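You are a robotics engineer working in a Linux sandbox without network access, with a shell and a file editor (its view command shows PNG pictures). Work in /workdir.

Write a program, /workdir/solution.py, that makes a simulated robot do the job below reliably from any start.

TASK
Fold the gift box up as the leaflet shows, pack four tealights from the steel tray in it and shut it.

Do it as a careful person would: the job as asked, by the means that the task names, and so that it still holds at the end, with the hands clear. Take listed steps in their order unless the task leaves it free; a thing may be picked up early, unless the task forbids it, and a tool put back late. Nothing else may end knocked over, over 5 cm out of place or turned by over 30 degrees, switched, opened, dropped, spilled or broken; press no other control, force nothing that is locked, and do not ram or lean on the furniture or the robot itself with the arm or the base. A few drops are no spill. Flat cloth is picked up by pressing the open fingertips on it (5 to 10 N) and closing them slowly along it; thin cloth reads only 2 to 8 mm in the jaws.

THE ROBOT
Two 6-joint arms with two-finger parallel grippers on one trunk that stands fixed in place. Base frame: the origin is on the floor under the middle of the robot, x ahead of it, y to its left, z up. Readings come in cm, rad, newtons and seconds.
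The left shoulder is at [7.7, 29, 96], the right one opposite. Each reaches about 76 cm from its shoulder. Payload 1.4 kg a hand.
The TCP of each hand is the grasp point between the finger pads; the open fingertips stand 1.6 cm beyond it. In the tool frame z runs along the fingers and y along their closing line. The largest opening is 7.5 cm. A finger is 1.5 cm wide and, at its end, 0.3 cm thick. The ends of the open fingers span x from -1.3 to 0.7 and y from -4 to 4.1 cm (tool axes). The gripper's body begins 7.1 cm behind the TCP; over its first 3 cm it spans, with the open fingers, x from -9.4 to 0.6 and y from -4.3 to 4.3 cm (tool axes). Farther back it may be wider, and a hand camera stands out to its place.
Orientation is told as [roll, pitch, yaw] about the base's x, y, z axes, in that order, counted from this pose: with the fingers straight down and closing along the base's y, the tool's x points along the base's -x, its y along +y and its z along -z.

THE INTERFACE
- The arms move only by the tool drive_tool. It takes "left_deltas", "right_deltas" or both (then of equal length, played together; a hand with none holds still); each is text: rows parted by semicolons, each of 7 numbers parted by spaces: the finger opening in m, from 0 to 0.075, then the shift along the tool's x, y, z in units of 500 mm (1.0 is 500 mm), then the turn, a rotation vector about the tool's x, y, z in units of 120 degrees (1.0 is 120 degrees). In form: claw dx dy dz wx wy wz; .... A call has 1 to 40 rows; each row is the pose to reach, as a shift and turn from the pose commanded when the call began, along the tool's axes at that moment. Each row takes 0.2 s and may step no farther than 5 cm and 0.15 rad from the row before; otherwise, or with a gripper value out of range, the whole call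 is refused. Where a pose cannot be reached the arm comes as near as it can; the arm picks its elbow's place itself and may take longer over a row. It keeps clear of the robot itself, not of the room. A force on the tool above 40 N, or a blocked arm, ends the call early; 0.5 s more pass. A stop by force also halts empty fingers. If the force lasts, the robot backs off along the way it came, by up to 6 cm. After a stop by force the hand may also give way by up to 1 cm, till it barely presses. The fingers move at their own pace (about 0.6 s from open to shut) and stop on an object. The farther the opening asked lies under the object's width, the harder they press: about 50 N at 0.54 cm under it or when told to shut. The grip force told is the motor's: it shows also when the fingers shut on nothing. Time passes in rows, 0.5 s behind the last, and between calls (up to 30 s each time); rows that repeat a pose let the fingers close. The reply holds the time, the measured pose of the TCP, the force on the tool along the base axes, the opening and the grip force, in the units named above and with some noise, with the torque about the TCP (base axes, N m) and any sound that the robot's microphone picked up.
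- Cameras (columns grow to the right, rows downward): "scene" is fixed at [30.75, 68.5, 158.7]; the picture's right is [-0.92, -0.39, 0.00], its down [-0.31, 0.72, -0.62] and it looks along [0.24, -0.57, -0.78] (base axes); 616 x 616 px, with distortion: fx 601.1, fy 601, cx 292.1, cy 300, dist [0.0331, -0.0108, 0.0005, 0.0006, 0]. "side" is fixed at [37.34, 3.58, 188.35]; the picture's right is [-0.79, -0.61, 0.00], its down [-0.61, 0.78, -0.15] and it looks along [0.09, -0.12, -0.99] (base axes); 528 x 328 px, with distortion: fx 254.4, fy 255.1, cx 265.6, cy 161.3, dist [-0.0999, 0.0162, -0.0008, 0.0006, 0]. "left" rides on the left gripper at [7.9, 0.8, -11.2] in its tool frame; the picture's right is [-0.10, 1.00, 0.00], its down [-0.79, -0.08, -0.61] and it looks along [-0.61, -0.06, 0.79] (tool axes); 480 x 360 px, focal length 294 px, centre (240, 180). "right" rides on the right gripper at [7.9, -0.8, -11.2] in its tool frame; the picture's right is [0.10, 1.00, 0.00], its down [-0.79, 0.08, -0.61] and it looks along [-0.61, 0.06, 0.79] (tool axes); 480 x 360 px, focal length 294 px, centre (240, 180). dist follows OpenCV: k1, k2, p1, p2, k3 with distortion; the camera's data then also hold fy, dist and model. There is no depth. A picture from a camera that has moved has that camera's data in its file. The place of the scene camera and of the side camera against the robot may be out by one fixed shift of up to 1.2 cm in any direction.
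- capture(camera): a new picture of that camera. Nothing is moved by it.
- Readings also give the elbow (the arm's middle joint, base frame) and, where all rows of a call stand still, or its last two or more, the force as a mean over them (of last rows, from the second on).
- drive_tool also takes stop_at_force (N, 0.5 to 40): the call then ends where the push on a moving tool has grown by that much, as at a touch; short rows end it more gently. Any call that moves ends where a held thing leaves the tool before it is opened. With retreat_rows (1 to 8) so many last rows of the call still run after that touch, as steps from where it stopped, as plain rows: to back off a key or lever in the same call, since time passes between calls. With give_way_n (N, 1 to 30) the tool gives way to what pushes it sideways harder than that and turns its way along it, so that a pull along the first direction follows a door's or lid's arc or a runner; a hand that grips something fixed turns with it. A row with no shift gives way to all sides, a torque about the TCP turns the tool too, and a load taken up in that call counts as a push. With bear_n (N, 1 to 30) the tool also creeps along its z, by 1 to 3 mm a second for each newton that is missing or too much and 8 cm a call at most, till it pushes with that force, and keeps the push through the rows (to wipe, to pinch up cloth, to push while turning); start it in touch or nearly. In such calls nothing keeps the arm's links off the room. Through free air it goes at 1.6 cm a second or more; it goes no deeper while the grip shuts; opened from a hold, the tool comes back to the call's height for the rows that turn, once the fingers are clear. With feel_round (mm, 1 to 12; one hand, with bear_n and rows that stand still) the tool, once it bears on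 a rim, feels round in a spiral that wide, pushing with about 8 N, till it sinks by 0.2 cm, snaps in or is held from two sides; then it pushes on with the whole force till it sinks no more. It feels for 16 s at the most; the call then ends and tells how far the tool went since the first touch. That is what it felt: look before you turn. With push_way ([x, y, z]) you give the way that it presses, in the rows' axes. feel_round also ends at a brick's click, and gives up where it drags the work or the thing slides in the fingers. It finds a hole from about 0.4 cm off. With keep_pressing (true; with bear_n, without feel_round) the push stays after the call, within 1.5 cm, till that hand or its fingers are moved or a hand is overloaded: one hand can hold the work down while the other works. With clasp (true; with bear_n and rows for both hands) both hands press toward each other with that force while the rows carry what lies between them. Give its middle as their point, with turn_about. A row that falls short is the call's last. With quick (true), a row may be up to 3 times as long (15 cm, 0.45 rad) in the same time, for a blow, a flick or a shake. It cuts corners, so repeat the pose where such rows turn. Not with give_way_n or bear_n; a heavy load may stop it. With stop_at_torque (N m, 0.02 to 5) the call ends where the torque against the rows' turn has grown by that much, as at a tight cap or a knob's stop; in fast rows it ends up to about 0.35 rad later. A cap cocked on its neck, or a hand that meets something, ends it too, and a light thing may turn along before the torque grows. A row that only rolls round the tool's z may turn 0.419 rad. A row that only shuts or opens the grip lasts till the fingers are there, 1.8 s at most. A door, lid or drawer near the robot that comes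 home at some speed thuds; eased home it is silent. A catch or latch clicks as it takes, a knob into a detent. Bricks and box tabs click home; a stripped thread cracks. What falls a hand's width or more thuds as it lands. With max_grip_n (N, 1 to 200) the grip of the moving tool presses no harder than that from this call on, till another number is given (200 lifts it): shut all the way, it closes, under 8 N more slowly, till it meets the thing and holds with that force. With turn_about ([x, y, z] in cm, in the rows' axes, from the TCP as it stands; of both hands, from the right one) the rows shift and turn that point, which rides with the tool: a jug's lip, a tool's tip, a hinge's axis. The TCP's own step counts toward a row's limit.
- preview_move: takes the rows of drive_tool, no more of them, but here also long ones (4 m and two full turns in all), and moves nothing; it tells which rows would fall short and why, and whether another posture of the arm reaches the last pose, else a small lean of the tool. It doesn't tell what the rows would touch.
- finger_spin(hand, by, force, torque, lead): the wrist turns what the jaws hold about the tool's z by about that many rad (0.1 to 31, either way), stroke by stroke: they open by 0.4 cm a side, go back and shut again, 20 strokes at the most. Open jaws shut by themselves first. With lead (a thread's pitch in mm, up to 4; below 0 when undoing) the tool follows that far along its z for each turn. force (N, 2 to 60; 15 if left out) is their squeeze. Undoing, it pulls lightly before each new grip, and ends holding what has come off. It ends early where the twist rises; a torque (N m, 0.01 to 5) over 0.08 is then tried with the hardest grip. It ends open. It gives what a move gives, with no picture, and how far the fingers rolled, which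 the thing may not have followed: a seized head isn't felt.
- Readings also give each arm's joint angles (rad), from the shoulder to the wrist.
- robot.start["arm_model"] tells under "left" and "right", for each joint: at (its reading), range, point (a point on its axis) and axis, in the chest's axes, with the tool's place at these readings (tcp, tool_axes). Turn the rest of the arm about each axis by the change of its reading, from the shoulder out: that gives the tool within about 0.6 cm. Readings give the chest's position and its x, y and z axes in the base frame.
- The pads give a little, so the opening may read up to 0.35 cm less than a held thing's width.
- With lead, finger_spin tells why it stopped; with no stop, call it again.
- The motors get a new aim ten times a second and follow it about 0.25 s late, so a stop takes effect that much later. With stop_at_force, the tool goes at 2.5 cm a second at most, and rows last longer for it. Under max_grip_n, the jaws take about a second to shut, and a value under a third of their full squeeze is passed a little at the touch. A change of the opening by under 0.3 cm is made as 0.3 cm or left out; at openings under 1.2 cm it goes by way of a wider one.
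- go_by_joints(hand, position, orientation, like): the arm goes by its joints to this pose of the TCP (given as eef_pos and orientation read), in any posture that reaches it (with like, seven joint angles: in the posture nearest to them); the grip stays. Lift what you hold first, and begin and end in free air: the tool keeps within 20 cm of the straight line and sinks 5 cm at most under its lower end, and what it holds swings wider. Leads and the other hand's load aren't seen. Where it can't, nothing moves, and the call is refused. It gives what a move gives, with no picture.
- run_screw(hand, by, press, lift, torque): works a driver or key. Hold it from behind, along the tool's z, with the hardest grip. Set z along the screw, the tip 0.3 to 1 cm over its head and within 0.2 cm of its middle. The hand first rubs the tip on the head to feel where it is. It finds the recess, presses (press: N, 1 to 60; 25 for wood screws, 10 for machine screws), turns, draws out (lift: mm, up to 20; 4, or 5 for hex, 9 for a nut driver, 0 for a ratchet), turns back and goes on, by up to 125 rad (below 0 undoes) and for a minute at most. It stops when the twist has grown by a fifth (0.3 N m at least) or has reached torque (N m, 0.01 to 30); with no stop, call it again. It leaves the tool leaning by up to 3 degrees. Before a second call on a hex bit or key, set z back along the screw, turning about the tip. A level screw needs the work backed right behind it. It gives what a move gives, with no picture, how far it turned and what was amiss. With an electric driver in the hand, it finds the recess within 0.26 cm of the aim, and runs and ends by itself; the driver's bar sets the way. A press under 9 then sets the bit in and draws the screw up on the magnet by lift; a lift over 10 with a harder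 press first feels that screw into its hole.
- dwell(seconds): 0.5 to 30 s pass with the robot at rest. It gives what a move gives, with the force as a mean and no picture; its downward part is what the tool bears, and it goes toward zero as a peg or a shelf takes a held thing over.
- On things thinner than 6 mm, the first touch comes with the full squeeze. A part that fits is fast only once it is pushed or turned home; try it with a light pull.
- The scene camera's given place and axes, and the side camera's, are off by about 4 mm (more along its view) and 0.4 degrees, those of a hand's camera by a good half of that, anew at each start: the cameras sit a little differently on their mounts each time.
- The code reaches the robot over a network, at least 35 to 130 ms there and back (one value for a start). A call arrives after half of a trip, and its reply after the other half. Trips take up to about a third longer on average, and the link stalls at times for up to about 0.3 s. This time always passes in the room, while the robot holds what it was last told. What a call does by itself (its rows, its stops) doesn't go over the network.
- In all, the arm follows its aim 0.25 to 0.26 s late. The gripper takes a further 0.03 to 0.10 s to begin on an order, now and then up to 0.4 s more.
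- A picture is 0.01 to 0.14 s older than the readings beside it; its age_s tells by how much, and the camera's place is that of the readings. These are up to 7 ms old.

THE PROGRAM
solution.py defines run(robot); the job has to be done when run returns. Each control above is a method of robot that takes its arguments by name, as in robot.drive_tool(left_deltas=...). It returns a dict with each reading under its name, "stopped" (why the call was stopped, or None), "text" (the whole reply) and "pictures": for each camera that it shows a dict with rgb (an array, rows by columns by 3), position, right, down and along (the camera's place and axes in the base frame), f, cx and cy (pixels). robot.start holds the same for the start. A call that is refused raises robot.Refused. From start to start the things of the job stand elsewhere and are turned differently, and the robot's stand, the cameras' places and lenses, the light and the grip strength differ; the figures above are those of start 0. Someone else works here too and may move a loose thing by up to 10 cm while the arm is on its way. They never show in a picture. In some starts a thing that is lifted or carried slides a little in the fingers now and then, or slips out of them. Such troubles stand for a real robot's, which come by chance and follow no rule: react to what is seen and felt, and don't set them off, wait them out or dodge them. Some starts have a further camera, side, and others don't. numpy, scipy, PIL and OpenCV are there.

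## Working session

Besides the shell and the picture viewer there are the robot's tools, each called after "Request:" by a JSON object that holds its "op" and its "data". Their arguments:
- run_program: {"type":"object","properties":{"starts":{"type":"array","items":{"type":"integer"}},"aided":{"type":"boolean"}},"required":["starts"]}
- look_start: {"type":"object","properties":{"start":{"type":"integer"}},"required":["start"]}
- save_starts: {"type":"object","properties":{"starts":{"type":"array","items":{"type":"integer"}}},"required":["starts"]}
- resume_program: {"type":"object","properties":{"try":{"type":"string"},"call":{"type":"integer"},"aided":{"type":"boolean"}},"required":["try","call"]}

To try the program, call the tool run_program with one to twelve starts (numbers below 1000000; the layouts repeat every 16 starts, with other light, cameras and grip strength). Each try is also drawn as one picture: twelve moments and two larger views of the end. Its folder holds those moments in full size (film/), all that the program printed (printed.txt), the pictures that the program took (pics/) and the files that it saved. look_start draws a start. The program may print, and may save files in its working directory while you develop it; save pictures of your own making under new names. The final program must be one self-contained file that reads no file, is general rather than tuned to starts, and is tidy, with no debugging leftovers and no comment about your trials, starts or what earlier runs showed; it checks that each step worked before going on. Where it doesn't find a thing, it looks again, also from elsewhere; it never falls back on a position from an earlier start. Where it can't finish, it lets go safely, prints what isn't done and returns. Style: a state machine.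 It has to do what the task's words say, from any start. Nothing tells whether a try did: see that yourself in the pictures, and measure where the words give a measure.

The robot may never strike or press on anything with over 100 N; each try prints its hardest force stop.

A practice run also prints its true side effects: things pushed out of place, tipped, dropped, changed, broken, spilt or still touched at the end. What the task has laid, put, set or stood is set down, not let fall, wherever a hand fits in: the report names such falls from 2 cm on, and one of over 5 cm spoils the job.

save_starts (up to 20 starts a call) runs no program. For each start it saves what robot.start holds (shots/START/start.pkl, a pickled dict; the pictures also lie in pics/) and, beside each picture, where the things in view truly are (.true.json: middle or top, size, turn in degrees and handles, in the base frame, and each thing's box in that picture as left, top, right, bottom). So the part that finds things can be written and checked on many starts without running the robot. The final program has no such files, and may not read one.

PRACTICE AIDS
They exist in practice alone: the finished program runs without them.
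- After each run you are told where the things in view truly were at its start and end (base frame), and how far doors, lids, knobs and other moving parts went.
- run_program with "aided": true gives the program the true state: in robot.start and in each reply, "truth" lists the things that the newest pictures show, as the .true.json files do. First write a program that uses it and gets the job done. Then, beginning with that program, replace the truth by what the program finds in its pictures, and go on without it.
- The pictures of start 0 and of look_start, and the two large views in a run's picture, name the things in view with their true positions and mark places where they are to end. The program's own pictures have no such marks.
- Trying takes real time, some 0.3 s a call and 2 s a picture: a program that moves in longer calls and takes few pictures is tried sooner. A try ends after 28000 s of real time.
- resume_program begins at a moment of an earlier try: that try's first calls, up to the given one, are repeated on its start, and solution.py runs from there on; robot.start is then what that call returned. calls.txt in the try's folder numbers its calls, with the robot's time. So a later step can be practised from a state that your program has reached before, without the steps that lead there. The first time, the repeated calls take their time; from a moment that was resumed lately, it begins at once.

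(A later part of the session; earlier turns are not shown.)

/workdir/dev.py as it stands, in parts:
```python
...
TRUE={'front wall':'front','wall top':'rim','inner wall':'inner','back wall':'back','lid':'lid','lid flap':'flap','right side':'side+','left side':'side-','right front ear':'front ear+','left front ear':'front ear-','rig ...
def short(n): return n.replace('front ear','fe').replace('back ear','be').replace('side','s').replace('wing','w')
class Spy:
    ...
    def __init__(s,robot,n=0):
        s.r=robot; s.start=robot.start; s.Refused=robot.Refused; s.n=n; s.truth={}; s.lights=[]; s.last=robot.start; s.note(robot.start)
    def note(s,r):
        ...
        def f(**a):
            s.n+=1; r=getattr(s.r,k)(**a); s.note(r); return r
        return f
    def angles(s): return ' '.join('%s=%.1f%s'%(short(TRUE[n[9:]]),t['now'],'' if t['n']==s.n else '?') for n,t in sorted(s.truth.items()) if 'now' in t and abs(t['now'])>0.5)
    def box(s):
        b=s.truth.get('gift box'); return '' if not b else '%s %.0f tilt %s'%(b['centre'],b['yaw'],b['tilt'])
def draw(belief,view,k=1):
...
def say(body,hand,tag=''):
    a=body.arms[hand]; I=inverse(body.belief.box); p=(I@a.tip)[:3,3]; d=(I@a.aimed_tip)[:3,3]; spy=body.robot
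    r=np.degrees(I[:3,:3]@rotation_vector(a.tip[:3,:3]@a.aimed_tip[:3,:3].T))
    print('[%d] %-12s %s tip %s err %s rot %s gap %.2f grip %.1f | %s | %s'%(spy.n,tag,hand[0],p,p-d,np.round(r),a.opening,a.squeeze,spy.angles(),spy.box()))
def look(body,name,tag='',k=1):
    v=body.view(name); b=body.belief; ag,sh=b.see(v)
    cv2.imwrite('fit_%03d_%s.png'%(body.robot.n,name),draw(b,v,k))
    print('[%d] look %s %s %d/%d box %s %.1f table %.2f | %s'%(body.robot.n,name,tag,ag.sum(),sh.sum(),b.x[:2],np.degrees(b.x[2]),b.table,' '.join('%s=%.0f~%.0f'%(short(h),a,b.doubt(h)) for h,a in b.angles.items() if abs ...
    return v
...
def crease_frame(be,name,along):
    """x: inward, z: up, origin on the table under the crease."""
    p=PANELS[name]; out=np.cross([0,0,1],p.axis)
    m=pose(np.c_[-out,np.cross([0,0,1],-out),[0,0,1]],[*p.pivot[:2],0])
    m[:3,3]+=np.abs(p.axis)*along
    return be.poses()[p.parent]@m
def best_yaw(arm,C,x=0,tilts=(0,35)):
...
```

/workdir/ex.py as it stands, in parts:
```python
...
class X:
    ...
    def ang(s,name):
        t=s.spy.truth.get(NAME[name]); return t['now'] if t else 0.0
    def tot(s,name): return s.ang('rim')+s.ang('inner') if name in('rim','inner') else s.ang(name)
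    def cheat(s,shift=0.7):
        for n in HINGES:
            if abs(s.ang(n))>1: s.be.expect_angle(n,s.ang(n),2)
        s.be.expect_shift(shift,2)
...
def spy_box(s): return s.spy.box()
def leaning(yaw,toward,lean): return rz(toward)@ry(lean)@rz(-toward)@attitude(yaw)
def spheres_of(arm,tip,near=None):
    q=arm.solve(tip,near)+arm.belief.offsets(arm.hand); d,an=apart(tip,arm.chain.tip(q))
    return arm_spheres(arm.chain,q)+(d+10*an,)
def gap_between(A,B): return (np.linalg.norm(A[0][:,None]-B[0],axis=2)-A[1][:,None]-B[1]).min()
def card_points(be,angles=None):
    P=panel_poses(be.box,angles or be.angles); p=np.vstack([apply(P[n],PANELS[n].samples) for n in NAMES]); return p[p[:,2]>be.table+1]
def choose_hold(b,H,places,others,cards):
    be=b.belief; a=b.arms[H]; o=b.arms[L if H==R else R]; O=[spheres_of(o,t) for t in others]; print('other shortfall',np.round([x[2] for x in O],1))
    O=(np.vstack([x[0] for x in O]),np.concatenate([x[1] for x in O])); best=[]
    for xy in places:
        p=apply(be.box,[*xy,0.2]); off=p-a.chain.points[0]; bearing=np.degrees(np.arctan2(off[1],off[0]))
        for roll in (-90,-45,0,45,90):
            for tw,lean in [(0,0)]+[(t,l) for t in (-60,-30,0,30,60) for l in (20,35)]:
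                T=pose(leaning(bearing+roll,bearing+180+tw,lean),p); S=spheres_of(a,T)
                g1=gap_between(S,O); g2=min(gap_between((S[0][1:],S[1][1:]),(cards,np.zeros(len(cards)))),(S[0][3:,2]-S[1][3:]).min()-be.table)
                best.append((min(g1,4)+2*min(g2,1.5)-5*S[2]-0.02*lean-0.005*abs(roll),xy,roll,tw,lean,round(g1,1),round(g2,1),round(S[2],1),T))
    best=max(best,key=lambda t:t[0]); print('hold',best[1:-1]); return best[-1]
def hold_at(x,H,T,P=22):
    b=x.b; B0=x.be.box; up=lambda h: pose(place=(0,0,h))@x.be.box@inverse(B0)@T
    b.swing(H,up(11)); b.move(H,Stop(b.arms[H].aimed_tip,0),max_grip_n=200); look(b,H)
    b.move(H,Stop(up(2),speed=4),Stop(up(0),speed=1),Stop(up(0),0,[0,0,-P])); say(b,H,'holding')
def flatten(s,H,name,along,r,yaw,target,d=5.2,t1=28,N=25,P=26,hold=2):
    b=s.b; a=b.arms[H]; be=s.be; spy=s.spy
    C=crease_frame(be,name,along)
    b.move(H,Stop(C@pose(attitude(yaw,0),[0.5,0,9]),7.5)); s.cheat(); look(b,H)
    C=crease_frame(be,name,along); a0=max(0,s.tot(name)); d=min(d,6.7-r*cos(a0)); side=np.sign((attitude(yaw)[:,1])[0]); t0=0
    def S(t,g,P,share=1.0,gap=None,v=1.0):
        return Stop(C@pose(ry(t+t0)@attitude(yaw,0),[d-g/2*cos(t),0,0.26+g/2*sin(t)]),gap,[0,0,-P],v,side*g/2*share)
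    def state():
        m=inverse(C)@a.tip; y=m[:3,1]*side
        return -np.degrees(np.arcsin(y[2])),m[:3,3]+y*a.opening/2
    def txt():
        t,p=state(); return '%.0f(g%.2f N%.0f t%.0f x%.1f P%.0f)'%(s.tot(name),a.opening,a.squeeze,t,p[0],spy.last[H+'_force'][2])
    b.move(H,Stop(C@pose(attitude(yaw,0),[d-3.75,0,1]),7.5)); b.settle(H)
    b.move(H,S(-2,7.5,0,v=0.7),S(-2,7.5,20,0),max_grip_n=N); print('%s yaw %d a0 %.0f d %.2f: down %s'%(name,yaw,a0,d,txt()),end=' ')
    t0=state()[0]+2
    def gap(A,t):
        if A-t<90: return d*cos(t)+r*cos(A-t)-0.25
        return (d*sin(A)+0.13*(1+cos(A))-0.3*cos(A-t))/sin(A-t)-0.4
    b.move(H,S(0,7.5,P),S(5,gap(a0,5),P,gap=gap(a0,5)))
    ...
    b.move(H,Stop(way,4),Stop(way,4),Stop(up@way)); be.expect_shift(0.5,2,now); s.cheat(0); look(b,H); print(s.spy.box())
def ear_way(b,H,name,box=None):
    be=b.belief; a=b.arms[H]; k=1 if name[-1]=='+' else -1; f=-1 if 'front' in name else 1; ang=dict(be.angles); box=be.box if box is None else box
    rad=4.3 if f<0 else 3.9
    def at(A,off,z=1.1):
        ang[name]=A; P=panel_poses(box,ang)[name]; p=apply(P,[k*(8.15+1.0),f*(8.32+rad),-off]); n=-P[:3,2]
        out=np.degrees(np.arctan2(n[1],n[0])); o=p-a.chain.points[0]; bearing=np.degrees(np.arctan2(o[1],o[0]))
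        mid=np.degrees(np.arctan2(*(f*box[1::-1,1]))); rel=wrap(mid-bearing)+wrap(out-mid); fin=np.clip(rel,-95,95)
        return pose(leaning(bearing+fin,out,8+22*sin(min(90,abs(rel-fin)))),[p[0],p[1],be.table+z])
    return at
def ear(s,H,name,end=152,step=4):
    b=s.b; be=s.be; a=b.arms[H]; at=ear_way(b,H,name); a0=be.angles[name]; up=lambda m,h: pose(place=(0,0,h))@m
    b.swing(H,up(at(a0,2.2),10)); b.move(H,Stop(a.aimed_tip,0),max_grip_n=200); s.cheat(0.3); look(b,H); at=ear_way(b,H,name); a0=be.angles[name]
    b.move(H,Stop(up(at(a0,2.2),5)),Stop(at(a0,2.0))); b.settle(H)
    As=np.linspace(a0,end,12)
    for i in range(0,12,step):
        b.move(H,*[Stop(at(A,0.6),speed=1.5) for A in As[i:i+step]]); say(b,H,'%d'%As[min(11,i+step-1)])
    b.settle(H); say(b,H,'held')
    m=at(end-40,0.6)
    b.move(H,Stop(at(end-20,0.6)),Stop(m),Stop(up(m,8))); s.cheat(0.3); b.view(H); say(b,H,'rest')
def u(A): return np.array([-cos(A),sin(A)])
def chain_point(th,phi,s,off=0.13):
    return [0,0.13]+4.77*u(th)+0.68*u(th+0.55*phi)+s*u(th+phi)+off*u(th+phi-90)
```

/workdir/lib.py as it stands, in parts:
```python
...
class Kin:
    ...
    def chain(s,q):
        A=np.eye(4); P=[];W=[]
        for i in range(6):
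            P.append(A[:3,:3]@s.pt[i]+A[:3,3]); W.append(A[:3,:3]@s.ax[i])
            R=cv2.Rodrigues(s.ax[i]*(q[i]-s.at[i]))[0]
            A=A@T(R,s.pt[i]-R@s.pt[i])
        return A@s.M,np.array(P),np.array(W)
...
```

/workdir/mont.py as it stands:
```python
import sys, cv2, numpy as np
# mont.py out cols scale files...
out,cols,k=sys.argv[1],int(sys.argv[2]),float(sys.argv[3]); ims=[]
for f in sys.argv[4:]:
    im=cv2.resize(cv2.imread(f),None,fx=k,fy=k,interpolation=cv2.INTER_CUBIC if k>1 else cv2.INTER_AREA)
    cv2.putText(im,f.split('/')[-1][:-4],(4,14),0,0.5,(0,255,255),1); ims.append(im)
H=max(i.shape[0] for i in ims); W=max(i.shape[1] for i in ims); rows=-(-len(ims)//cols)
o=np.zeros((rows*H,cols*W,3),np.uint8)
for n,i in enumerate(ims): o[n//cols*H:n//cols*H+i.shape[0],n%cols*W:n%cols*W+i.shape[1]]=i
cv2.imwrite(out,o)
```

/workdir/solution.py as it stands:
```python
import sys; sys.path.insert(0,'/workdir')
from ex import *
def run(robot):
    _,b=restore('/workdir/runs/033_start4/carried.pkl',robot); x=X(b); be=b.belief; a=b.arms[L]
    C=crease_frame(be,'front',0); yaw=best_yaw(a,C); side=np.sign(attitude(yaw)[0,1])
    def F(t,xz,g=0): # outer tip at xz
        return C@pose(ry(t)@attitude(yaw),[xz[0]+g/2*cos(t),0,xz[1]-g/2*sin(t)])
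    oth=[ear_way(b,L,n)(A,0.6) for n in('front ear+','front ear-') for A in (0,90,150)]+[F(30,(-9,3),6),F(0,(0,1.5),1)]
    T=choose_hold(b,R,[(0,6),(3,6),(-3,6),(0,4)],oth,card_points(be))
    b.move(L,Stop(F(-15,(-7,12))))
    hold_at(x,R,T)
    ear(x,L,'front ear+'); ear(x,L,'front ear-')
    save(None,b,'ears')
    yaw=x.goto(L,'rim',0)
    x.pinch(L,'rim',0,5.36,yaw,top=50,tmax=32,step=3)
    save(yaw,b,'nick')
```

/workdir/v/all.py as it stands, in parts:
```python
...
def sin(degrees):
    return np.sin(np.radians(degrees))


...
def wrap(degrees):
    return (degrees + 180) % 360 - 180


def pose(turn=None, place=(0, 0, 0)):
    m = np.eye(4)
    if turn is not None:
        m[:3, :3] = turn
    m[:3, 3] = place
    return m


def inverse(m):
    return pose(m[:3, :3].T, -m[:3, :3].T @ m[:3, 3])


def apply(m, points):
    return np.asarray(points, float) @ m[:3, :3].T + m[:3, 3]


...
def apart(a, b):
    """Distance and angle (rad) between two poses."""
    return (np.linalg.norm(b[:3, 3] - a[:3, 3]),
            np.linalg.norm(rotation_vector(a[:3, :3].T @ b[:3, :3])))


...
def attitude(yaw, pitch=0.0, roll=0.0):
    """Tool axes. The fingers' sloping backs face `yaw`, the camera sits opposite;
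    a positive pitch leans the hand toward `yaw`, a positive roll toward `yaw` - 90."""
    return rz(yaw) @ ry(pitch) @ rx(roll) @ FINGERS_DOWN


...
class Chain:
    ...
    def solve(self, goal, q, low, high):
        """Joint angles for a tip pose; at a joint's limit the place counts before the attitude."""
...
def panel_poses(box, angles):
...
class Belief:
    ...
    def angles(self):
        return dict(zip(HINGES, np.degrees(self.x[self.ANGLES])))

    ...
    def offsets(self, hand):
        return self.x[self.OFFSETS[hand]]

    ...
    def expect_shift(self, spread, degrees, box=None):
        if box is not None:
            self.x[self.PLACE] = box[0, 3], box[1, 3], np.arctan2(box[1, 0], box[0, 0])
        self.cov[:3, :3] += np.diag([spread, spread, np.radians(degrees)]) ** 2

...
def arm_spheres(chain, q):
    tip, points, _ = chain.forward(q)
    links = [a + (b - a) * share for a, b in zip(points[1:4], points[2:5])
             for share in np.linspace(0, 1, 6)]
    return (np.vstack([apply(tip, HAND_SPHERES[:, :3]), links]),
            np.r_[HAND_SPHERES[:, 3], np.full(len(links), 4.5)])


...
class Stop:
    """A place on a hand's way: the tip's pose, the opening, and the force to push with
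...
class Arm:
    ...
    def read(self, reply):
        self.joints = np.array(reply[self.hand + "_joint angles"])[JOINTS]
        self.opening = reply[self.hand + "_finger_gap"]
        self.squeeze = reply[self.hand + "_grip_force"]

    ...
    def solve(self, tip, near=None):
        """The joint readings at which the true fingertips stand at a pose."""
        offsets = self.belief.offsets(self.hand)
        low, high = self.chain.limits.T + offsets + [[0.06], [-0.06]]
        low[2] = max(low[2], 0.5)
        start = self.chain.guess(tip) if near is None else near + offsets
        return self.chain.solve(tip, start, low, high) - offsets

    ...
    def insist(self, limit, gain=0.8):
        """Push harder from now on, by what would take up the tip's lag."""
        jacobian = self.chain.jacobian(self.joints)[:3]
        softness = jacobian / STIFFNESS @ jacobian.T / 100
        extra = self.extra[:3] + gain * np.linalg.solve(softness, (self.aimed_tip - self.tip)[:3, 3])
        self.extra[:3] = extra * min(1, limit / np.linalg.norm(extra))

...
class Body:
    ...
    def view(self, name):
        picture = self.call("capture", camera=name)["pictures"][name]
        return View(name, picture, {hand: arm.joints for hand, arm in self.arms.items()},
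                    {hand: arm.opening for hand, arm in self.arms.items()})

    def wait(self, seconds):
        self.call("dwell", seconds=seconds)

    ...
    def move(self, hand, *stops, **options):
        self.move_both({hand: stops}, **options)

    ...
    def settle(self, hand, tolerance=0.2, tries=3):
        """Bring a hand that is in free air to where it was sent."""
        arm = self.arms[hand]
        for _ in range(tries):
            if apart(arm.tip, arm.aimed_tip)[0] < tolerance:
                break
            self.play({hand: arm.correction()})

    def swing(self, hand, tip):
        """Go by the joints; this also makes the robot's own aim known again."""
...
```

Request:
{"op": "resume_program", "data": {"try": "033_start4", "call": 222, "aided": true}}

```text
start 4: the program crashed; ended at 530 s after 13 calls; force stops 1, the hardest at 47 N; side effects: gift is still touched; picture: runs/034_start4/film.png
truly, at the start (base frame, cm): gift box middle [36.0, 14.0, 74.1], turned -172.0 degrees; tealight middle [29.7, -34.6, 75.4], turned 81.0 degrees; gift box inside top [36.0, 13.8, 74.3], turned -172.0 degrees; tealight middle [41.8, -36.0, 75.4], turned 61.0 degrees; tealight middle [35.9, -29.2, 75.4], turned 101.0 degrees; tealight middle [35.6, -41.4, 75.4], turned 41.0 degrees; steel tray middle [35.7, -35.3, 74.6], turned -139.0 degrees; gift box right lid wing middle [29.5, -9.1, 74.1], turned to 0.0 degrees (shut 90.0, open 0.0); gift box right back ear middle [27.1, 1.6, 74.1], turned to 0.0 degrees (shut 90.0, open 0.0); gift box lid middle [39.0, -7.5, 74.1], turned to 0.0 degrees (shut 90.0, open 0.0); gift box back wall middle [37.5, 3.0, 74.1], turned to -0.0 degrees (shut 90.0, open 0.0); gift box right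 side middle [25.5, 12.5, 74.1], turned to 0.0 degrees (shut 90.0, open 0.0); gift box lid flap middle [40.4, -17.5, 74.1], turned to 0.0 degrees (shut 90.0, open 0.0); gift box left lid wing middle [48.5, -6.5, 74.1], turned to 0.0 degrees (shut 90.0, open 0.0); gift box left back ear middle [47.9, 4.5, 74.1], turned to 0.0 degrees (shut 90.0, open 0.0); gift box right front ear middle [24.0, 23.6, 74.1], turned to -0.0 degrees (shut 90.0, open 0.0)
truly, at the end (base frame, cm): gift box middle [41.5, 11.6, 74.1], turned 180.0 degrees; tealight middle [29.7, -34.6, 75.4], turned 81.0 degrees; gift box inside top [41.5, 11.4, 74.3], turned 180.0 degrees; tealight middle [41.8, -36.0, 75.4], turned 61.0 degrees; tealight middle [35.9, -29.2, 75.4], turned 101.0 degrees; tealight middle [35.6, -41.4, 75.4], turned 41.0 degrees; gift box right front ear middle [32.8, 22.8, 76.5], turned to -8.0 degrees (shut 90.0, open 0.0); gift box right back ear middle [32.8, 0.6, 76.5], turned to -8.0 degrees (shut 90.0, open 0.0); gift box back wall middle [41.5, 0.5, 74.1], turned to 0.0 degrees (shut 90.0, open 0.0); gift box right side middle [33.2, 11.6, 76.6], turned to 85.6 degrees (shut 90.0, open 0.0); gift box left back ear middle [49.9, 0.5, 76.5], turned to 0.7 degrees (shut 90.0, open 0.0); gift box front wall middle [41.6, 22.6, 74.2], turned to 0.4 degrees (shut 90.0, open 0.0); gift box wall top middle [41.6, 25.4, 74.2], turned to 0.0 degrees (shut 90.0, open 0.0); gift box lid middle [41.5, -10.1, 74.2], turned to -0.0 degrees (shut 90.0, open 0.0); gift box inner wall middle [41.6, 28.1, 74.2], turned to 0.0 degrees (shut 90.0, open 0.0); gift box left side middle [49.9, 11.5, 76.6], turned to 83.8 degrees (shut 90.0, open 0.0)
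truly, parts that move: gift box right lid wing turns from 90 (shut) to 0 (open) degrees: 0 at the start, 0 to 0.1 on the way, 0.1 at the end; gift box right back ear turns from 90 (shut) to 0 (open) degrees: 0 at the start, -21.9 to 0.4 on the way, -8 at the end; gift box lid turns from 90 (shut) to 0 (open) degrees: 0 at the start, 0 to 0 on the way, -0 at the end; gift box back wall turns from 90 (shut) to 0 (open) degrees: -0 at the start, -0 to -0 on the way, 0 at the end; gift box right side turns from 90 (shut) to 0 (open) degrees: 0 at the start, 0 to 143.9 on the way, 85.6 at the end; gift box lid flap turns from 90 (shut) to 0 (open) degrees: 0 at the start, 0 to 0 on the way, 0 at the end; gift box left lid wing turns from 90 (shut) to 0 (open) degrees: 0 at the start, 0 to 0 on the way, 0 at the end; gift box left back ear turns from 90 (shut) to 0 (open) degrees: 0 at the start, -12.3 to 0.7 on the way, 0.7 at the end
Traceback (most recent call last):
  File "solution.py", line 12, in run
    ear(x,L,'front ear+'); ear(x,L,'front ear-')
    ~~~^^^^^^^^^^^^^^^^^^
  File "/workdir/ex.py", line 169, in ear
    b.move(H,*[Stop(at(A,0.6),speed=1.5) for A in As[i:i+step]]); say(b,H,'%d'%As[min(11,i+step-1)])
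    ~~~~~~^^^^^^^^^^^^^^^^^^^^^^^^^^^^^^^^^^^^^^^^^^^^^^^^^^^^^^
  File "/workdir/v/all.py", line 746, in move
    self.move_both({hand: stops}, **options)
    ~~~~~~~~~~~~~~^^^^^^^^^^^^^^^^^^^^^^^^^^
  File "/workdir/v/all.py", line 749, in move_both
    self.play({hand: self.arms[hand].commands(self.arms[hand].steps(stops))
    ~~~~~~~~~^^^^^^^^^^^^^^^^^^^^^^^^^^^^^^^^^^^^^^^^^^^^^^^^^^^^^^^^^^^^^^
  File "/workdir/v/all.py", line 742, in play
    raise Stopped(stop)
dev.Stopped: stopped in row 3 (left hand): the force on the tool passed its limit at 47 N (the readings are from after the stop); the commanded pose is now the measured one
```

```bash
cd /workdir; D=$(ls -d runs/*|tail -1); cut -c1-330 $D/log.txt
```

```text
other shortfall [0.  0.  0.  0.1 0.  0.  0.  0. ]
hold ((3, 6), -45, 30, 35, np.float64(4.7), np.float64(3.2), np.float64(0.0))
[226] look right  78/101 box [42.29 11.45] -179.1 table 74.01 | s+=85~1 fe+=-8~2 be+=-8~1 s-=84~1
[227] holding      r tip [3.56 6.64 0.18] err [ 0.56  0.64 -0.02] rot [ 1. -1.  0.] gap 0.00 grip 45.3 | be-=0.7 fe-=0.7 s-=83.8? be+=-8.0 fe+=-8.0 s+=85.6 | [41.5, 11.5, 74.1] 180 tilt 0
[230] look left  85/97 box [42.5  11.76] -179.2 table 74.01 | s+=85~1 fe+=-7~1 be+=-8~2 s-=84~2
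   [235] !! ['stopped in row 3 (left hand): the force on the tool passed its limit at 47 N (the readings are from after the stop); the commanded pose is now the mea']
```

```bash
cd /workdir; tail -9 runs/034_start4/calls.txt | cut -c1-250; python3 mont.py v/z.png 2 1 runs/034_start4/film/10* runs/034_start4/film/11*
```

```text
227 521.7 s drive_tool
228 523.3 s go_by_joints
229 524.6 s drive_tool
230 524.7 s capture
231 526.3 s drive_tool
232 527.1 s drive_tool
233 527.9 s drive_tool
234 528.8 s drive_tool
235 530.0 s drive_tool
```

View /workdir/v/z.png

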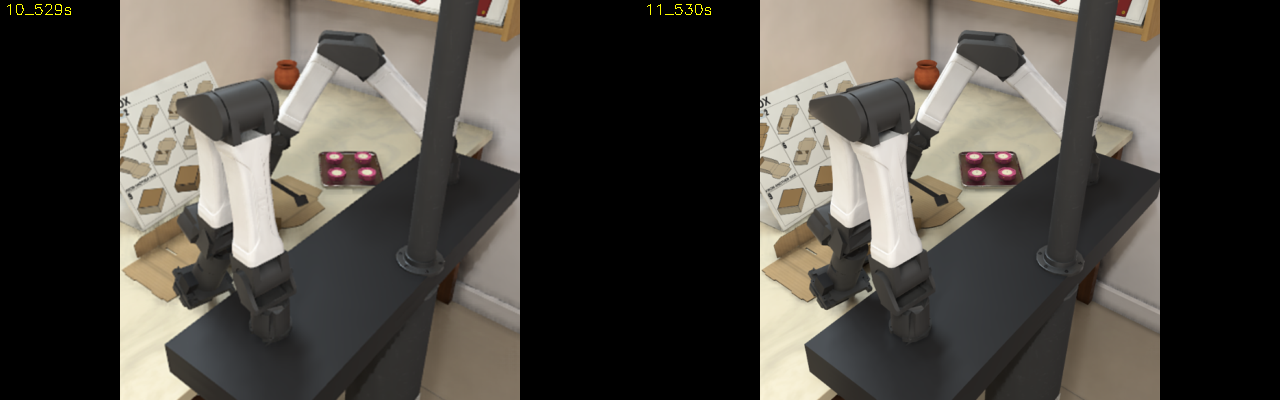

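```bash
cd /workdir; python3 - <<'E'
s=open('ex.py').read()
i=s.index("def ear_way"); j=s.index("def u(A)")
s=s[:i]+'''def ear_way(b,H,name,box=None):
    be=b.belief; a=b.arms[H]; k=1 if name[-1]=='+' else -1; f=-1 if 'front' in name else 1; ang=dict(be.angles); box=be.box if box is None else box
    rad=4.2 if f<0 else 3.8
    def at(A,off=0,z=1.2):
        ang[name]=A; P=panel_poses(box,ang)[name]; p=apply(P,[k*(8.15+1.0),f*(8.32+rad),-off]); n=-P[:3,2]; p[2]=be.table+z
        out=np.degrees(np.arctan2(n[1],n[0])); o=p-a.chain.points[0]; bearing=np.degrees(np.arctan2(o[1],o[0]))
        mid=np.degrees(np.arctan2(*(f*box[1::-1,1]))); rel=wrap(mid-bearing)+(wrap(out-mid) if A>90 else 0); fin=np.clip(rel,-108,108)
        att=leaning(bearing+fin,out,22*sin(min(90,abs(rel-fin))) if A>90 else 0); g=np.interp(A,[0,70,100],[4,2.3,0])
        sd=np.sign(k*box[:3,0]@attitude(mid)[:,1])
        return Stop(pose(att,p)@pose(place=(-0.7,-sd*g/2,0)),g,speed=1.5)
    return at
def ear(s,H,name,end=155,step=4):
    b=s.b; be=s.be; a=b.arms[H]; at=ear_way(b,H,name); a0=be.angles[name]; up=lambda m,h: Stop(pose(place=(0,0,h))@m.tip,m.gap)
    b.swing(H,up(at(a0,1.5),10).tip); b.move(H,Stop(a.aimed_tip,at(a0).gap),max_grip_n=200); s.cheat(0.3); look(b,H); at=ear_way(b,H,name); a0=be.angles[name]
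    b.move(H,up(at(a0,1.5),5),at(a0,1.5)); b.settle(H)
    As=np.linspace(a0,end,12)
    for i in range(0,12,step):
        b.move(H,*[at(A) for A in As[i:i+step]]); say(b,H,'%d'%As[min(11,i+step-1)])
    b.settle(H); say(b,H,'held')
    m=at(end-45)
    b.move(H,at(end-20),m,up(m,8)); s.cheat(0.3); b.view(H); say(b,H,'rest')
'''+s[j:]
open('ex.py','w').write(s)
s=open('solution.py').read().replace("(A,0.6) for","(A).tip for"); open('solution.py','w').write(s)
E
```

```text
(no output)
```

Request:
{"op": "resume_program", "data": {"try": "033_start4", "call": 222, "aided": true}}

```text
start 4: the program crashed; ended at 542 s after 22 calls; force stops 1, the hardest at 40 N; side effects: gift is still touched; picture: runs/035_start4/film.png
truly, at the start (base frame, cm): gift box middle [36.0, 14.0, 74.1], turned -172.0 degrees; tealight middle [29.7, -34.6, 75.4], turned 81.0 degrees; gift box inside top [36.0, 13.8, 74.3], turned -172.0 degrees; tealight middle [41.8, -36.0, 75.4], turned 61.0 degrees; tealight middle [35.9, -29.2, 75.4], turned 101.0 degrees; tealight middle [35.6, -41.4, 75.4], turned 41.0 degrees; steel tray middle [35.7, -35.3, 74.6], turned -139.0 degrees; gift box right lid wing middle [29.5, -9.1, 74.1], turned to 0.0 degrees (shut 90.0, open 0.0); gift box right back ear middle [27.1, 1.6, 74.1], turned to 0.0 degrees (shut 90.0, open 0.0); gift box lid middle [39.0, -7.5, 74.1], turned to 0.0 degrees (shut 90.0, open 0.0); gift box back wall middle [37.5, 3.0, 74.1], turned to -0.0 degrees (shut 90.0, open 0.0); gift box right side middle [25.5, 12.5, 74.1], turned to 0.0 degrees (shut 90.0, open 0.0); gift box lid flap middle [40.4, -17.5, 74.1], turned to 0.0 degrees (shut 90.0, open 0.0); gift box left lid wing middle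 [48.5, -6.5, 74.1], turned to 0.0 degrees (shut 90.0, open 0.0); gift box left back ear middle [47.9, 4.5, 74.1], turned to 0.0 degrees (shut 90.0, open 0.0); gift box right front ear middle [24.0, 23.6, 74.1], turned to -0.0 degrees (shut 90.0, open 0.0)
truly, at the end (base frame, cm): gift box middle [48.1, 10.2, 74.1], turned 157.0 degrees; tealight middle [29.7, -34.6, 75.4], turned 81.0 degrees; gift box inside top [48.0, 10.1, 74.3], turned 157.0 degrees; tealight middle [41.8, -36.0, 75.4], turned 61.0 degrees; tealight middle [35.9, -29.2, 75.4], turned 101.0 degrees; tealight middle [35.6, -41.4, 75.4], turned 41.0 degrees; gift box back wall middle [43.8, 0.0, 74.2], turned to 0.0 degrees (shut 90.0, open 0.0); gift box right back ear middle [35.8, 3.5, 76.5], turned to -9.1 degrees (shut 90.0, open 0.0); gift box right side middle [40.5, 13.5, 76.6], turned to 85.9 degrees (shut 90.0, open 0.0); gift box right front ear middle [44.7, 23.9, 76.5], turned to -3.9 degrees (shut 90.0, open 0.0); gift box wall top middle [53.5, 22.9, 74.2], turned to 0.7 degrees (shut 90.0, open 0.0); gift box front wall middle [52.5, 20.4, 74.2], turned to 0.1 degrees (shut 90.0, open 0.0); gift box inner wall middle [54.6, 25.4, 74.2], turned to 0.8 degrees (shut 90.0, open 0.0); gift box left back ear middle [52.7, -3.7, 76.0], turned to 0.4 degrees (shut 90.0, open 0.0); gift box lid middle [39.6, -9.7, 74.2], turned to -0.1 degrees (shut 90.0, open 0.0); gift box right lid wing middle [30.7, -6.2, 74.2], turned to 0.9 degrees (shut 90.0, open 0.0)
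truly, parts that move: gift box right lid wing turns from 90 (shut) to 0 (open) degrees: 0 at the start, 0 to 0.9 on the way, 0.9 at the end; gift box right back ear turns from 90 (shut) to 0 (open) degrees: 0 at the start, -18.4 to 0 on the way, -9.1 at the end; gift box lid turns from 90 (shut) to 0 (open) degrees: 0 at the start, -0.1 to 8.7 on the way, -0.1 at the end; gift box back wall turns from 90 (shut) to 0 (open) degrees: -0 at the start, -0 to 9.5 on the way, 0 at the end; gift box right side turns from 90 (shut) to 0 (open) degrees: 0 at the start, 0 to 102.9 on the way, 85.9 at the end; gift box lid flap turns from 90 (shut) to 0 (open) degrees: 0 at the start, 0 to 0 on the way, 0 at the end; gift box left lid wing turns from 90 (shut) to 0 (open) degrees: 0 at the start, 0 to 0 on the way, 0 at the end; gift box left back ear turns from 90 (shut) to 0 (open) degrees: 0 at the start, 0 to 9.5 on the way, 0.4 at the end
Traceback (most recent call last):
  File "solution.py", line 12, in run
    ear(x,L,'front ear+'); ear(x,L,'front ear-')
                           ~~~^^^^^^^^^^^^^^^^^^
  File "/workdir/ex.py", line 167, in ear
    b.swing(H,up(at(a0,1.5),10).tip); b.move(H,Stop(a.aimed_tip,at(a0).gap),max_grip_n=200); s.cheat(0.3); look(b,H); at=ear_way(b,H,name); a0=be.angles[name]
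                                      ~~~~~~^^^^^^^^^^^^^^^^^^^^^^^^^^^^^^^^^^^^^^^^^^^^^^^
  File "/workdir/v/all.py", line 746, in move
    self.move_both({hand: stops}, **options)
    ~~~~~~~~~~~~~~^^^^^^^^^^^^^^^^^^^^^^^^^^
  File "/workdir/v/all.py", line 749, in move_both
    self.play({hand: self.arms[hand].commands(self.arms[hand].steps(stops))
    ~~~~~~~~~^^^^^^^^^^^^^^^^^^^^^^^^^^^^^^^^^^^^^^^^^^^^^^^^^^^^^^^^^^^^^^
  File "/workdir/v/all.py", line 742, in play
    raise Stopped(stop)
dev.Stopped: stopped in row 1 (right hand): the force on the tool passed its limit at 40 N (the readings are from after the stop); the commanded pose is now the measured one
```

```bash
cd /workdir; D=$(ls -d runs/*|tail -1); cut -c1-330 $D/log.txt
```

```text
other shortfall [0. 0. 0. 0. 0. 0. 0. 0.]
hold ((3, 6), -45, 30, 35, np.float64(4.3), np.float64(3.2), np.float64(0.0))
[226] look right  77/100 box [42.29 11.46] -179.1 table 74.01 | s+=85~1 fe+=-8~2 be+=-8~1 s-=84~1
[227] holding      r tip [3.42 6.62 0.17] err [ 0.42  0.62 -0.03] rot [ 1. -0.  0.] gap 0.00 grip 44.9 | be-=0.7 fe-=0.7 s-=83.8? be+=-8.0 fe+=-8.0 s+=85.6 | [41.5, 11.5, 74.1] 180 tilt 0
[230] look left  72/86 box [42.48 11.81] -179.2 table 74.00 | s+=86~1 fe+=-7~1 be+=-8~2 s-=84~2
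[235] 37           l tip [  5.23 -12.59   0.98] err [ 0.98 -0.14 -0.22] rot [ 0. -2.  0.] gap 3.09 grip 0.1 | be-=0.7 fe-=0.7 s-=83.8? be+=-8.0 fe+=23.5 s+=89.8 | [41.6, 11.6, 74.1] 180 tilt 0
[236] 96           l tip [  5.57 -13.17   0.89] err [ 1.75 -4.49 -0.31] rot [-9. -3. -2.] gap 0.54 grip 31.5 | be-=0.7 fe-=0.7 s-=83.8? be+=-8.0 fe+=21.8 s+=95.3 | [41.7, 11.4, 74.2] 179 tilt 0
[237] 155          l tip [ 3.61 -9.96  1.46] err [-2.09 -5.1   0.26] rot [-10.   4.   1.] gap 0.24 grip 58.6 | back=2.6 front=-8.6 inner=1.4 be-=1.1 fe-=0.7 s-=83.8? be+=-8.0 fe+=64.9 s+=95.4 rim=1.8 | [41.4, 11.3, 74.5] -179 tilt 3
[240] held         l tip [ 3.88 -9.84  1.26] err [-1.82 -4.97  0.06] rot [-9.  3.  1.] gap 0.27 grip 58.9 | back=2.0 front=-8.7 inner=3.1 be-=1.0 fe-=0.7 s-=83.8? be+=-8.0 fe+=65.7 s+=95.3 rim=3.7 | [41.3, 11.2, 74.4] -178 tilt 2
[242] rest         l tip [  5.6  -11.99   6.66] err [ 1.59 -4.33 -2.54] rot [-10.  -3.  -0.] gap 0.20 grip 58.6 | back=5.9 front=-1.8 inner=1.4 be-=5.7 fe-=0.7? s-=83.8? lid=7.2 be+=-11.3 fe+=20.5 s+=92.8 rim=1.2 | [42.2, 11.1, 76.7] -180 tilt 13
   [244] !! ['stopped in row 1 (right hand): the force on the tool passed its limit at 40 N (the readings are from after the stop); the commanded pose is now the me']
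```

```bash
cd /workdir; python3 - <<'E'
s=open('ex.py').read()
s=s.replace("g=np.interp(A,[0,70,100],[4,2.3,0])","g=np.interp(A,[100,120],[4,0])").replace("22*sin(min(90,abs(rel-fin))) if A>90 else 0","np.interp(A,[110,135],[0,22])*sin(min(90,abs(rel-fin))*1.5)")
i=s.index("def ear(s,H"); j=s.index("def u(A)")
s=s[:i]+'''def trace(b,H,stops,limit=4,gain=0.5,tag=''):
    a=b.arms[H]
    for st in stops:
        b.move(H,*(st if isinstance(st,list) else [st])); a.insist(limit,gain)
        if tag: say(b,H,tag+' %s'%np.round(a.extra[:3],1))
def ear(s,H,name,end=155,air=False):
    b=s.b; be=s.be; a=b.arms[H]; at=ear_way(b,H,name); a0=be.angles[name]; up=lambda m,h: Stop(pose(place=(0,0,h))@m.tip,m.gap,speed=1.5)
    b.swing(H,up(at(a0,1.5),10).tip); b.move(H,Stop(a.aimed_tip,at(a0).gap),max_grip_n=200); s.cheat(0.3); look(b,H); at=ear_way(b,H,name); a0=be.angles[name]
    if air:
        b.move(H,up(at(a0,1.5),6)); b.settle(H)
        for As in ((0,15,30,40),(55,70,85,100),(115,130,145,155)): b.move(H,*[up(at(A),6) for A in As]); say(b,H,'air')
    b.move(H,up(at(a0,1.5),5),at(a0,1.5)); b.settle(H)
    trace(b,H,[[at(A-10),at(A)] for A in (15,40,65,90,112,134,end)]+[at(end)],tag='e')
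    m=at(115); a.extra[:]=0
    b.move(H,at(end-20),m,up(m,8)); s.cheat(0.3); b.view(H); say(b,H,'rest')
'''+s[j:]
open('ex.py','w').write(s)
s=open('solution.py').read().replace("ear(x,L,'front ear+')","ear(x,L,'front ear+',air=True)"); open('solution.py','w').write(s)
s=open('dev.py').read()
s=s.replace("if 'now' in t and abs(t['now'])>0.5)","if 'now' in t and abs(t['now'])>1.5 and (not s.only or short(TRUE[n[9:]]) in s.only))").replace("s.r=robot;","s.only=(); s.r=robot;")
s=s.replace("'' if not b else '%s %.0f tilt %s'%(b['centre'],b['yaw'],b['tilt'])","'' if not b else '%.1f %.1f %.0f'%(*b['centre'][:2],b['yaw'])+(' tilt %s'%b['tilt'] if b['tilt'] else '')")
s=s.replace("""print('[%d] %-12s %s tip %s err %s rot %s gap %.2f grip %.1f | %s | %s'%(spy.n,tag,hand[0],p,p-d,np.round(r),a.opening,a.squeeze,spy.angles(),spy.box()))""","""f=lambda v:','.join('%.1f'%x for x in v)
    print('[%d] %s %s tip %s err %s g%.1f N%.0f | %s | %s'%(spy.n,tag,hand[0],f(p),f(p-d),a.opening,a.squeeze,spy.angles(),spy.box()))""")
s=s.replace("'%s=%.1f%s'%(short(TRUE","'%s=%.0f%s'%(short(TRUE")
open('dev.py','w').write(s)
E
```

```text
(no output)
```

Request:
{"op": "resume_program", "data": {"try": "033_start4", "call": 222, "aided": true}}

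```text
start 4: the program crashed; ended at 511 s after 0 calls; force stops 0; side effects: none; picture: runs/036_start4/film.png
truly, at the start (base frame, cm): gift box middle [36.0, 14.0, 74.1], turned -172.0 degrees; tealight middle [29.7, -34.6, 75.4], turned 81.0 degrees; gift box inside top [36.0, 13.8, 74.3], turned -172.0 degrees; tealight middle [41.8, -36.0, 75.4], turned 61.0 degrees; tealight middle [35.9, -29.2, 75.4], turned 101.0 degrees; tealight middle [35.6, -41.4, 75.4], turned 41.0 degrees; steel tray middle [35.7, -35.3, 74.6], turned -139.0 degrees; gift box right lid wing middle [29.5, -9.1, 74.1], turned to 0.0 degrees (shut 90.0, open 0.0); gift box right back ear middle [27.1, 1.6, 74.1], turned to 0.0 degrees (shut 90.0, open 0.0); gift box lid middle [39.0, -7.5, 74.1], turned to 0.0 degrees (shut 90.0, open 0.0); gift box back wall middle [37.5, 3.0, 74.1], turned to -0.0 degrees (shut 90.0, open 0.0); gift box right side middle [25.5, 12.5, 74.1], turned to 0.0 degrees (shut 90.0, open 0.0); gift box lid flap middle [40.4, -17.5, 74.1], turned to 0.0 degrees (shut 90.0, open 0.0); gift box left lid wing middle [48.5, -6.5, 74.1], turned to 0.0 degrees (shut 90.0, open 0.0); gift box left back ear middle [47.9, 4.5, 74.1], turned to 0.0 degrees (shut 90.0, open 0.0); gift box right front ear middle [24.0, 23.6, 74.1], turned to -0.0 degrees (shut 90.0, open 0.0)
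truly, at the end (base frame, cm): gift box middle [41.5, 11.5, 74.2], turned 180.0 degrees; tealight middle [29.7, -34.6, 75.4], turned 81.0 degrees; gift box inside top [41.5, 11.3, 74.3], turned 180.0 degrees; tealight middle [41.8, -36.0, 75.4], turned 61.0 degrees; tealight middle [35.9, -29.2, 75.4], turned 101.0 degrees; tealight middle [35.6, -41.4, 75.4], turned 41.0 degrees; gift box left side middle [49.9, 11.5, 76.6], turned to 83.8 degrees (shut 90.0, open 0.0); gift box left back ear middle [49.8, 0.4, 76.5], turned to 0.7 degrees (shut 90.0, open 0.0); gift box left front ear middle [49.9, 22.7, 76.5], turned to 0.7 degrees (shut 90.0, open 0.0); gift box back wall middle [41.5, 0.4, 74.2], turned to 0.0 degrees (shut 90.0, open 0.0); gift box front wall middle [41.5, 22.5, 74.2], turned to 0.4 degrees (shut 90.0, open 0.0); gift box right side middle [33.1, 11.5, 76.6], turned to 85.6 degrees (shut 90.0, open 0.0); gift box wall top middle [41.5, 25.3, 74.2], turned to 0.0 degrees (shut 90.0, open 0.0); gift box inner wall middle [41.5, 28.0, 74.2], turned to 0.0 degrees (shut 90.0, open 0.0); steel tray middle [35.7, -35.3, 74.6], turned -139.0 degrees; gift box right back ear middle [32.8, 0.5, 76.5], turned to -8.0 degrees (shut 90.0, open 0.0)
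truly, parts that move: gift box right lid wing turns from 90 (shut) to 0 (open) degrees: 0 at the start, 0 to 0 on the way, 0 at the end; gift box right back ear turns from 90 (shut) to 0 (open) degrees: 0 at the start, -8 to 0 on the way, -8 at the end; gift box lid turns from 90 (shut) to 0 (open) degrees: 0 at the start, 0 to 0 on the way, 0 at the end; gift box back wall turns from 90 (shut) to 0 (open) degrees: -0 at the start, -0 to -0 on the way, 0 at the end; gift box right side turns from 90 (shut) to 0 (open) degrees: 0 at the start, 0 to 85.6 on the way, 85.6 at the end; gift box lid flap turns from 90 (shut) to 0 (open) degrees: 0 at the start, 0 to 0 on the way, 0 at the end; gift box left lid wing turns from 90 (shut) to 0 (open) degrees: 0 at the start, 0 to 0 on the way, 0 at the end; gift box left back ear turns from 90 (shut) to 0 (open) degrees: 0 at the start, 0 to 0.7 on the way, 0.7 at the end
Traceback (most recent call last):
  File "solution.py", line 2, in <module>
    from ex import *
  File "/workdir/ex.py", line 72
    a=b.arms[H]
    ^
IndentationError: expected an indented block after function definition on line 71
```

```bash
cd /workdir; D=$(ls -d runs/*|tail -1); cut -c1-330 $D/log.txt
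```

```text
cut: runs/036_start4/log.txt: No such file or directory
```

```bash
cd /workdir; python3 - <<'E'
s=open('ex.py').read()
i=s.index("    def trace(b,H"); j=s.index("def u(A)")
mid=s[i+4:j]
rest='''
def leaning(yaw,toward,lean): return rz(toward)@ry(lean)@rz(-toward)@attitude(yaw)
def spheres_of(arm,tip,near=None):
    q=arm.solve(tip,near)+arm.belief.offsets(arm.hand); d,an=apart(tip,arm.chain.tip(q))
    return arm_spheres(arm.chain,q)+(d+10*an,)
def gap_between(A,B): return (np.linalg.norm(A[0][:,None]-B[0],axis=2)-A[1][:,None]-B[1]).min()
def card_points(be,angles=None):
    P=panel_poses(be.box,angles or be.angles); p=np.vstack([apply(P[n],PANELS[n].samples) for n in NAMES]); return p[p[:,2]>be.table+1]
def choose_hold(b,H,places,others,cards):
    be=b.belief; a=b.arms[H]; o=b.arms[L if H==R else R]; O=[spheres_of(o,t) for t in others]; print('other shortfall',np.round([x[2] for x in O],1))
    O=(np.vstack([x[0] for x in O]),np.concatenate([x[1] for x in O])); best=[]
    for xy in places:
        p=apply(be.box,[*xy,0.2]); off=p-a.chain.points[0]; bearing=np.degrees(np.arctan2(off[1],off[0]))
        for roll in (-90,-45,0,45,90):
            for tw,lean in [(0,0)]+[(t,l) for t in (-60,-30,0,30,60) for l in (20,35)]:
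                T=pose(leaning(bearing+roll,bearing+180+tw,lean),p); S=spheres_of(a,T)
                g1=gap_between(S,O); g2=min(gap_between((S[0][1:],S[1][1:]),(cards,np.zeros(len(cards)))),(S[0][3:,2]-S[1][3:]).min()-be.table)
                best.append((min(g1,4)+2*min(g2,1.5)-5*S[2]-0.02*lean-0.005*abs(roll),xy,roll,tw,lean,round(float(g1),1),round(float(g2),1),round(float(S[2]),1),T))
    best=max(best,key=lambda t:t[0]); print('hold',best[1:-1]); return best[-1]
def hold_at(x,H,T,P=22):
    b=x.b; B0=x.be.box; up=lambda h: pose(place=(0,0,h))@x.be.box@inverse(B0)@T
    b.swing(H,up(11)); b.move(H,Stop(b.arms[H].aimed_tip,0),max_grip_n=200); look(b,H)
    b.move(H,Stop(up(2),speed=4),Stop(up(0),speed=1),Stop(up(0),0,[0,0,-P])); say(b,H,'holding')
def flatten(s,H,name,along,r,yaw,target,d=5.2,t1=28,N=25,P=26,hold=0):
    b=s.b; a=b.arms[H]; be=s.be; spy=s.spy
    C=crease_frame(be,name,along)
    b.move(H,Stop(C@pose(attitude(yaw,0),[0.5,0,9]),7.5)); s.cheat(); look(b,H)
    C=crease_frame(be,name,along); a0=max(0,s.tot(name)); d=min(d,6.7-r*cos(a0)); side=np.sign((attitude(yaw)[:,1])[0]); t0=0
    def S(t,g,P,share=1.0,gap=None,v=1.0):
        return Stop(C@pose(ry(t+t0)@attitude(yaw,0),[d-g/2*cos(t),0,0.26+g/2*sin(t)]),gap,[0,0,-P],v,side*g/2*share)
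    def state():
        m=inverse(C)@a.tip; y=m[:3,1]*side
        return -np.degrees(np.arcsin(y[2])),m[:3,3]+y*a.opening/2
    def txt():
        t,p=state(); return '%.0f(g%.2f N%.0f t%.0f x%.1f P%.0f)'%(s.tot(name),a.opening,a.squeeze,t,p[0],spy.last[H+'_force'][2])
    b.move(H,Stop(C@pose(attitude(yaw,0),[d-3.75,0,1]),7.5)); b.settle(H)
    b.move(H,S(-2,7.5,0,v=0.7),S(-2,7.5,20,0),max_grip_n=N); print('%s yaw %d a0 %.0f d %.2f: down %s'%(name,yaw,a0,d,txt()),end=' ')
    t0=state()[0]+2
    def gap(A,t):
        if A-t<90: return d*cos(t)+r*cos(A-t)-0.25
        return (d*sin(A)+0.13*(1+cos(A))-0.3*cos(A-t))/sin(A-t)-0.4
    b.move(H,S(0,7.5,P),S(5,gap(a0,5),P,gap=gap(a0,5)))
    for A in np.linspace(a0,target,5)[1:]:
        t=min(t1,5+(A-a0)*0.5); g=gap(A,t); b.move(H,S(t,g,P,gap=g,v=0.6)); print('%.0f:'%A,txt(),end=' ')
    for h in range(hold): b.wait(15); print('hold',txt(),end=' ')
    b.move(H,S(t,7.5,P*0.6,gap=7.5,v=0.5),S(10,7.5,P*0.3),S(10,7.5,0))
    m=S(10,7.5,0); m.tip=m.tip@pose(place=(0,0,-5)); b.move(H,m,Stop(C@pose(attitude(yaw,0),[0.5,0,9]),7.5))
    b.view(H); print('\\n   -> rest',spy.angles(),spy.box())
def carry(s,H,name,goal,along=0):
    b=s.b; be=s.be; a=b.arms[H]; C=crease_frame(be,name,along); yaw=best_yaw(a,C,tilts=(0,))
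    G=pose(attitude(yaw),[0,0,1.8]); up=pose(place=(0,0,7))
    b.swing(H,C@pose(place=(0,0,11))@G); b.move(H,Stop(C@up@G,4)); s.cheat(0.3); look(b,H); C=crease_frame(be,name,along)
    b.move(H,Stop(C@pose(place=(0,0,4))@G),Stop(C@G,speed=1.5)); b.settle(H); b.move(H,Stop(C@G,0),Stop(C@G,0),max_grip_n=25); say(b,H,'gripped')
    held=inverse(a.tip)@be.box; T=pose(rz(goal[2]),[goal[0],goal[1],be.table]); way=T@inverse(be.box)@C@G; lift=pose(place=(0,0,0.3))
    b.move(H,Stop(lift@C@G),Stop(lift@way,speed=1.5),Stop(way)); b.settle(H); now=a.tip@held; say(b,H,'carried')
    b.move(H,Stop(way,4),Stop(way,4),Stop(up@way)); be.expect_shift(0.5,2,now); s.cheat(0); look(b,H); print(s.spy.box())
def ear_way(b,H,name,box=None):
    be=b.belief; a=b.arms[H]; k=1 if name[-1]=='+' else -1; f=-1 if 'front' in name else 1; ang=dict(be.angles); box=be.box if box is None else box
    rad=4.2 if f<0 else 3.8
    def at(A,off=0,z=1.2):
        ang[name]=A; P=panel_poses(box,ang)[name]; p=apply(P,[k*(8.15+1.0),f*(8.32+rad),-off]); n=-P[:3,2]; p[2]=be.table+z
        out=np.degrees(np.arctan2(n[1],n[0])); o=p-a.chain.points[0]; bearing=np.degrees(np.arctan2(o[1],o[0]))
        mid=np.degrees(np.arctan2(*(f*box[1::-1,1]))); rel=wrap(mid-bearing)+(wrap(out-mid) if A>90 else 0); fin=np.clip(rel,-108,108)
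        att=leaning(bearing+fin,out,np.interp(A,[110,135],[0,22])*sin(min(90,abs(rel-fin)*1.5))); g=np.interp(A,[100,120],[4,0])
        sd=np.sign(k*box[:3,0]@attitude(mid)[:,1])
        return Stop(pose(att,p)@pose(place=(-0.7,-sd*g/2,0)),g,speed=1.5)
    return at
'''
open('ex.py','w').write(s[:i]+rest+mid+s[j:])
E
python3 -c "import ex" && echo ok
```

```text
ok
```

Request:
{"op": "resume_program", "data": {"try": "033_start4", "call": 222, "aided": true}}

```text
start 4: the program ran to its end; ended at 591 s after 60 calls; force stops 0; side effects: gift is still touched; picture: runs/037_start4/film.png
truly, at the start (base frame, cm): gift box middle [36.0, 14.0, 74.1], turned -172.0 degrees; tealight middle [29.7, -34.6, 75.4], turned 81.0 degrees; gift box inside top [36.0, 13.8, 74.3], turned -172.0 degrees; tealight middle [41.8, -36.0, 75.4], turned 61.0 degrees; tealight middle [35.9, -29.2, 75.4], turned 101.0 degrees; tealight middle [35.6, -41.4, 75.4], turned 41.0 degrees; steel tray middle [35.7, -35.3, 74.6], turned -139.0 degrees; gift box right lid wing middle [29.5, -9.1, 74.1], turned to 0.0 degrees (shut 90.0, open 0.0); gift box right back ear middle [27.1, 1.6, 74.1], turned to 0.0 degrees (shut 90.0, open 0.0); gift box lid middle [39.0, -7.5, 74.1], turned to 0.0 degrees (shut 90.0, open 0.0); gift box back wall middle [37.5, 3.0, 74.1], turned to -0.0 degrees (shut 90.0, open 0.0); gift box right side middle [25.5, 12.5, 74.1], turned to 0.0 degrees (shut 90.0, open 0.0); gift box lid flap middle [40.4, -17.5, 74.1], turned to 0.0 degrees (shut 90.0, open 0.0); gift box left lid wing middle [48.5, -6.5, 74.1], turned to 0.0 degrees (shut 90.0, open 0.0); gift box left back ear middle [47.9, 4.5, 74.1], turned to 0.0 degrees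 (shut 90.0, open 0.0); gift box right front ear middle [24.0, 23.6, 74.1], turned to -0.0 degrees (shut 90.0, open 0.0)
truly, at the end (base frame, cm): gift box middle [41.8, 11.8, 74.1], turned 180.0 degrees; tealight middle [29.7, -34.6, 75.4], turned 81.0 degrees; gift box inside top [41.8, 11.7, 74.3], turned 180.0 degrees; tealight middle [41.8, -36.0, 75.4], turned 61.0 degrees; tealight middle [35.9, -29.2, 75.4], turned 101.0 degrees; tealight middle [35.6, -41.4, 75.4], turned 41.0 degrees; gift box back wall middle [41.7, 0.8, 74.1], turned to 0.0 degrees (shut 90.0, open 0.0); gift box right back ear middle [32.8, 0.9, 76.5], turned to -8.0 degrees (shut 90.0, open 0.0); gift box right side middle [33.2, 11.9, 76.5], turned to 81.1 degrees (shut 90.0, open 0.0); gift box inner wall middle [41.8, 28.4, 74.4], turned to 5.3 degrees (shut 90.0, open 0.0); gift box wall top middle [41.8, 25.7, 74.2], turned to 0.3 degrees (shut 90.0, open 0.0); gift box front wall middle [41.8, 22.9, 74.2], turned to -0.0 degrees (shut 90.0, open 0.0); gift box right front ear middle [36.1, 20.6, 77.0], turned to 81.5 degrees (shut 90.0, open 0.0); gift box left front ear middle [47.8, 20.8, 77.2], turned to 76.5 degrees (shut 90.0, open 0.0); gift box left back ear middle [50.4, 0.8, 76.5], turned to 0.7 degrees (shut 90.0, open 0.0); gift box lid middle [41.7, -9.8, 74.2], turned to -0.0 degrees (shut 90.0, open 0.0)
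truly, parts that move: gift box right lid wing turns from 90 (shut) to 0 (open) degrees: 0 at the start, 0 to 0.1 on the way, 0.1 at the end; gift box right back ear turns from 90 (shut) to 0 (open) degrees: 0 at the start, -8 to 0 on the way, -8 at the end; gift box lid turns from 90 (shut) to 0 (open) degrees: 0 at the start, 0 to 0 on the way, -0 at the end; gift box back wall turns from 90 (shut) to 0 (open) degrees: -0 at the start, -0 to -0 on the way, 0 at the end; gift box right side turns from 90 (shut) to 0 (open) degrees: 0 at the start, 0 to 89.6 on the way, 81.1 at the end; gift box lid flap turns from 90 (shut) to 0 (open) degrees: 0 at the start, 0 to 0 on the way, 0 at the end; gift box left lid wing turns from 90 (shut) to 0 (open) degrees: 0 at the start, 0 to 0 on the way, 0 at the end; gift box left back ear turns from 90 (shut) to 0 (open) degrees: 0 at the start, 0 to 0.7 on the way, 0.7 at the end
```

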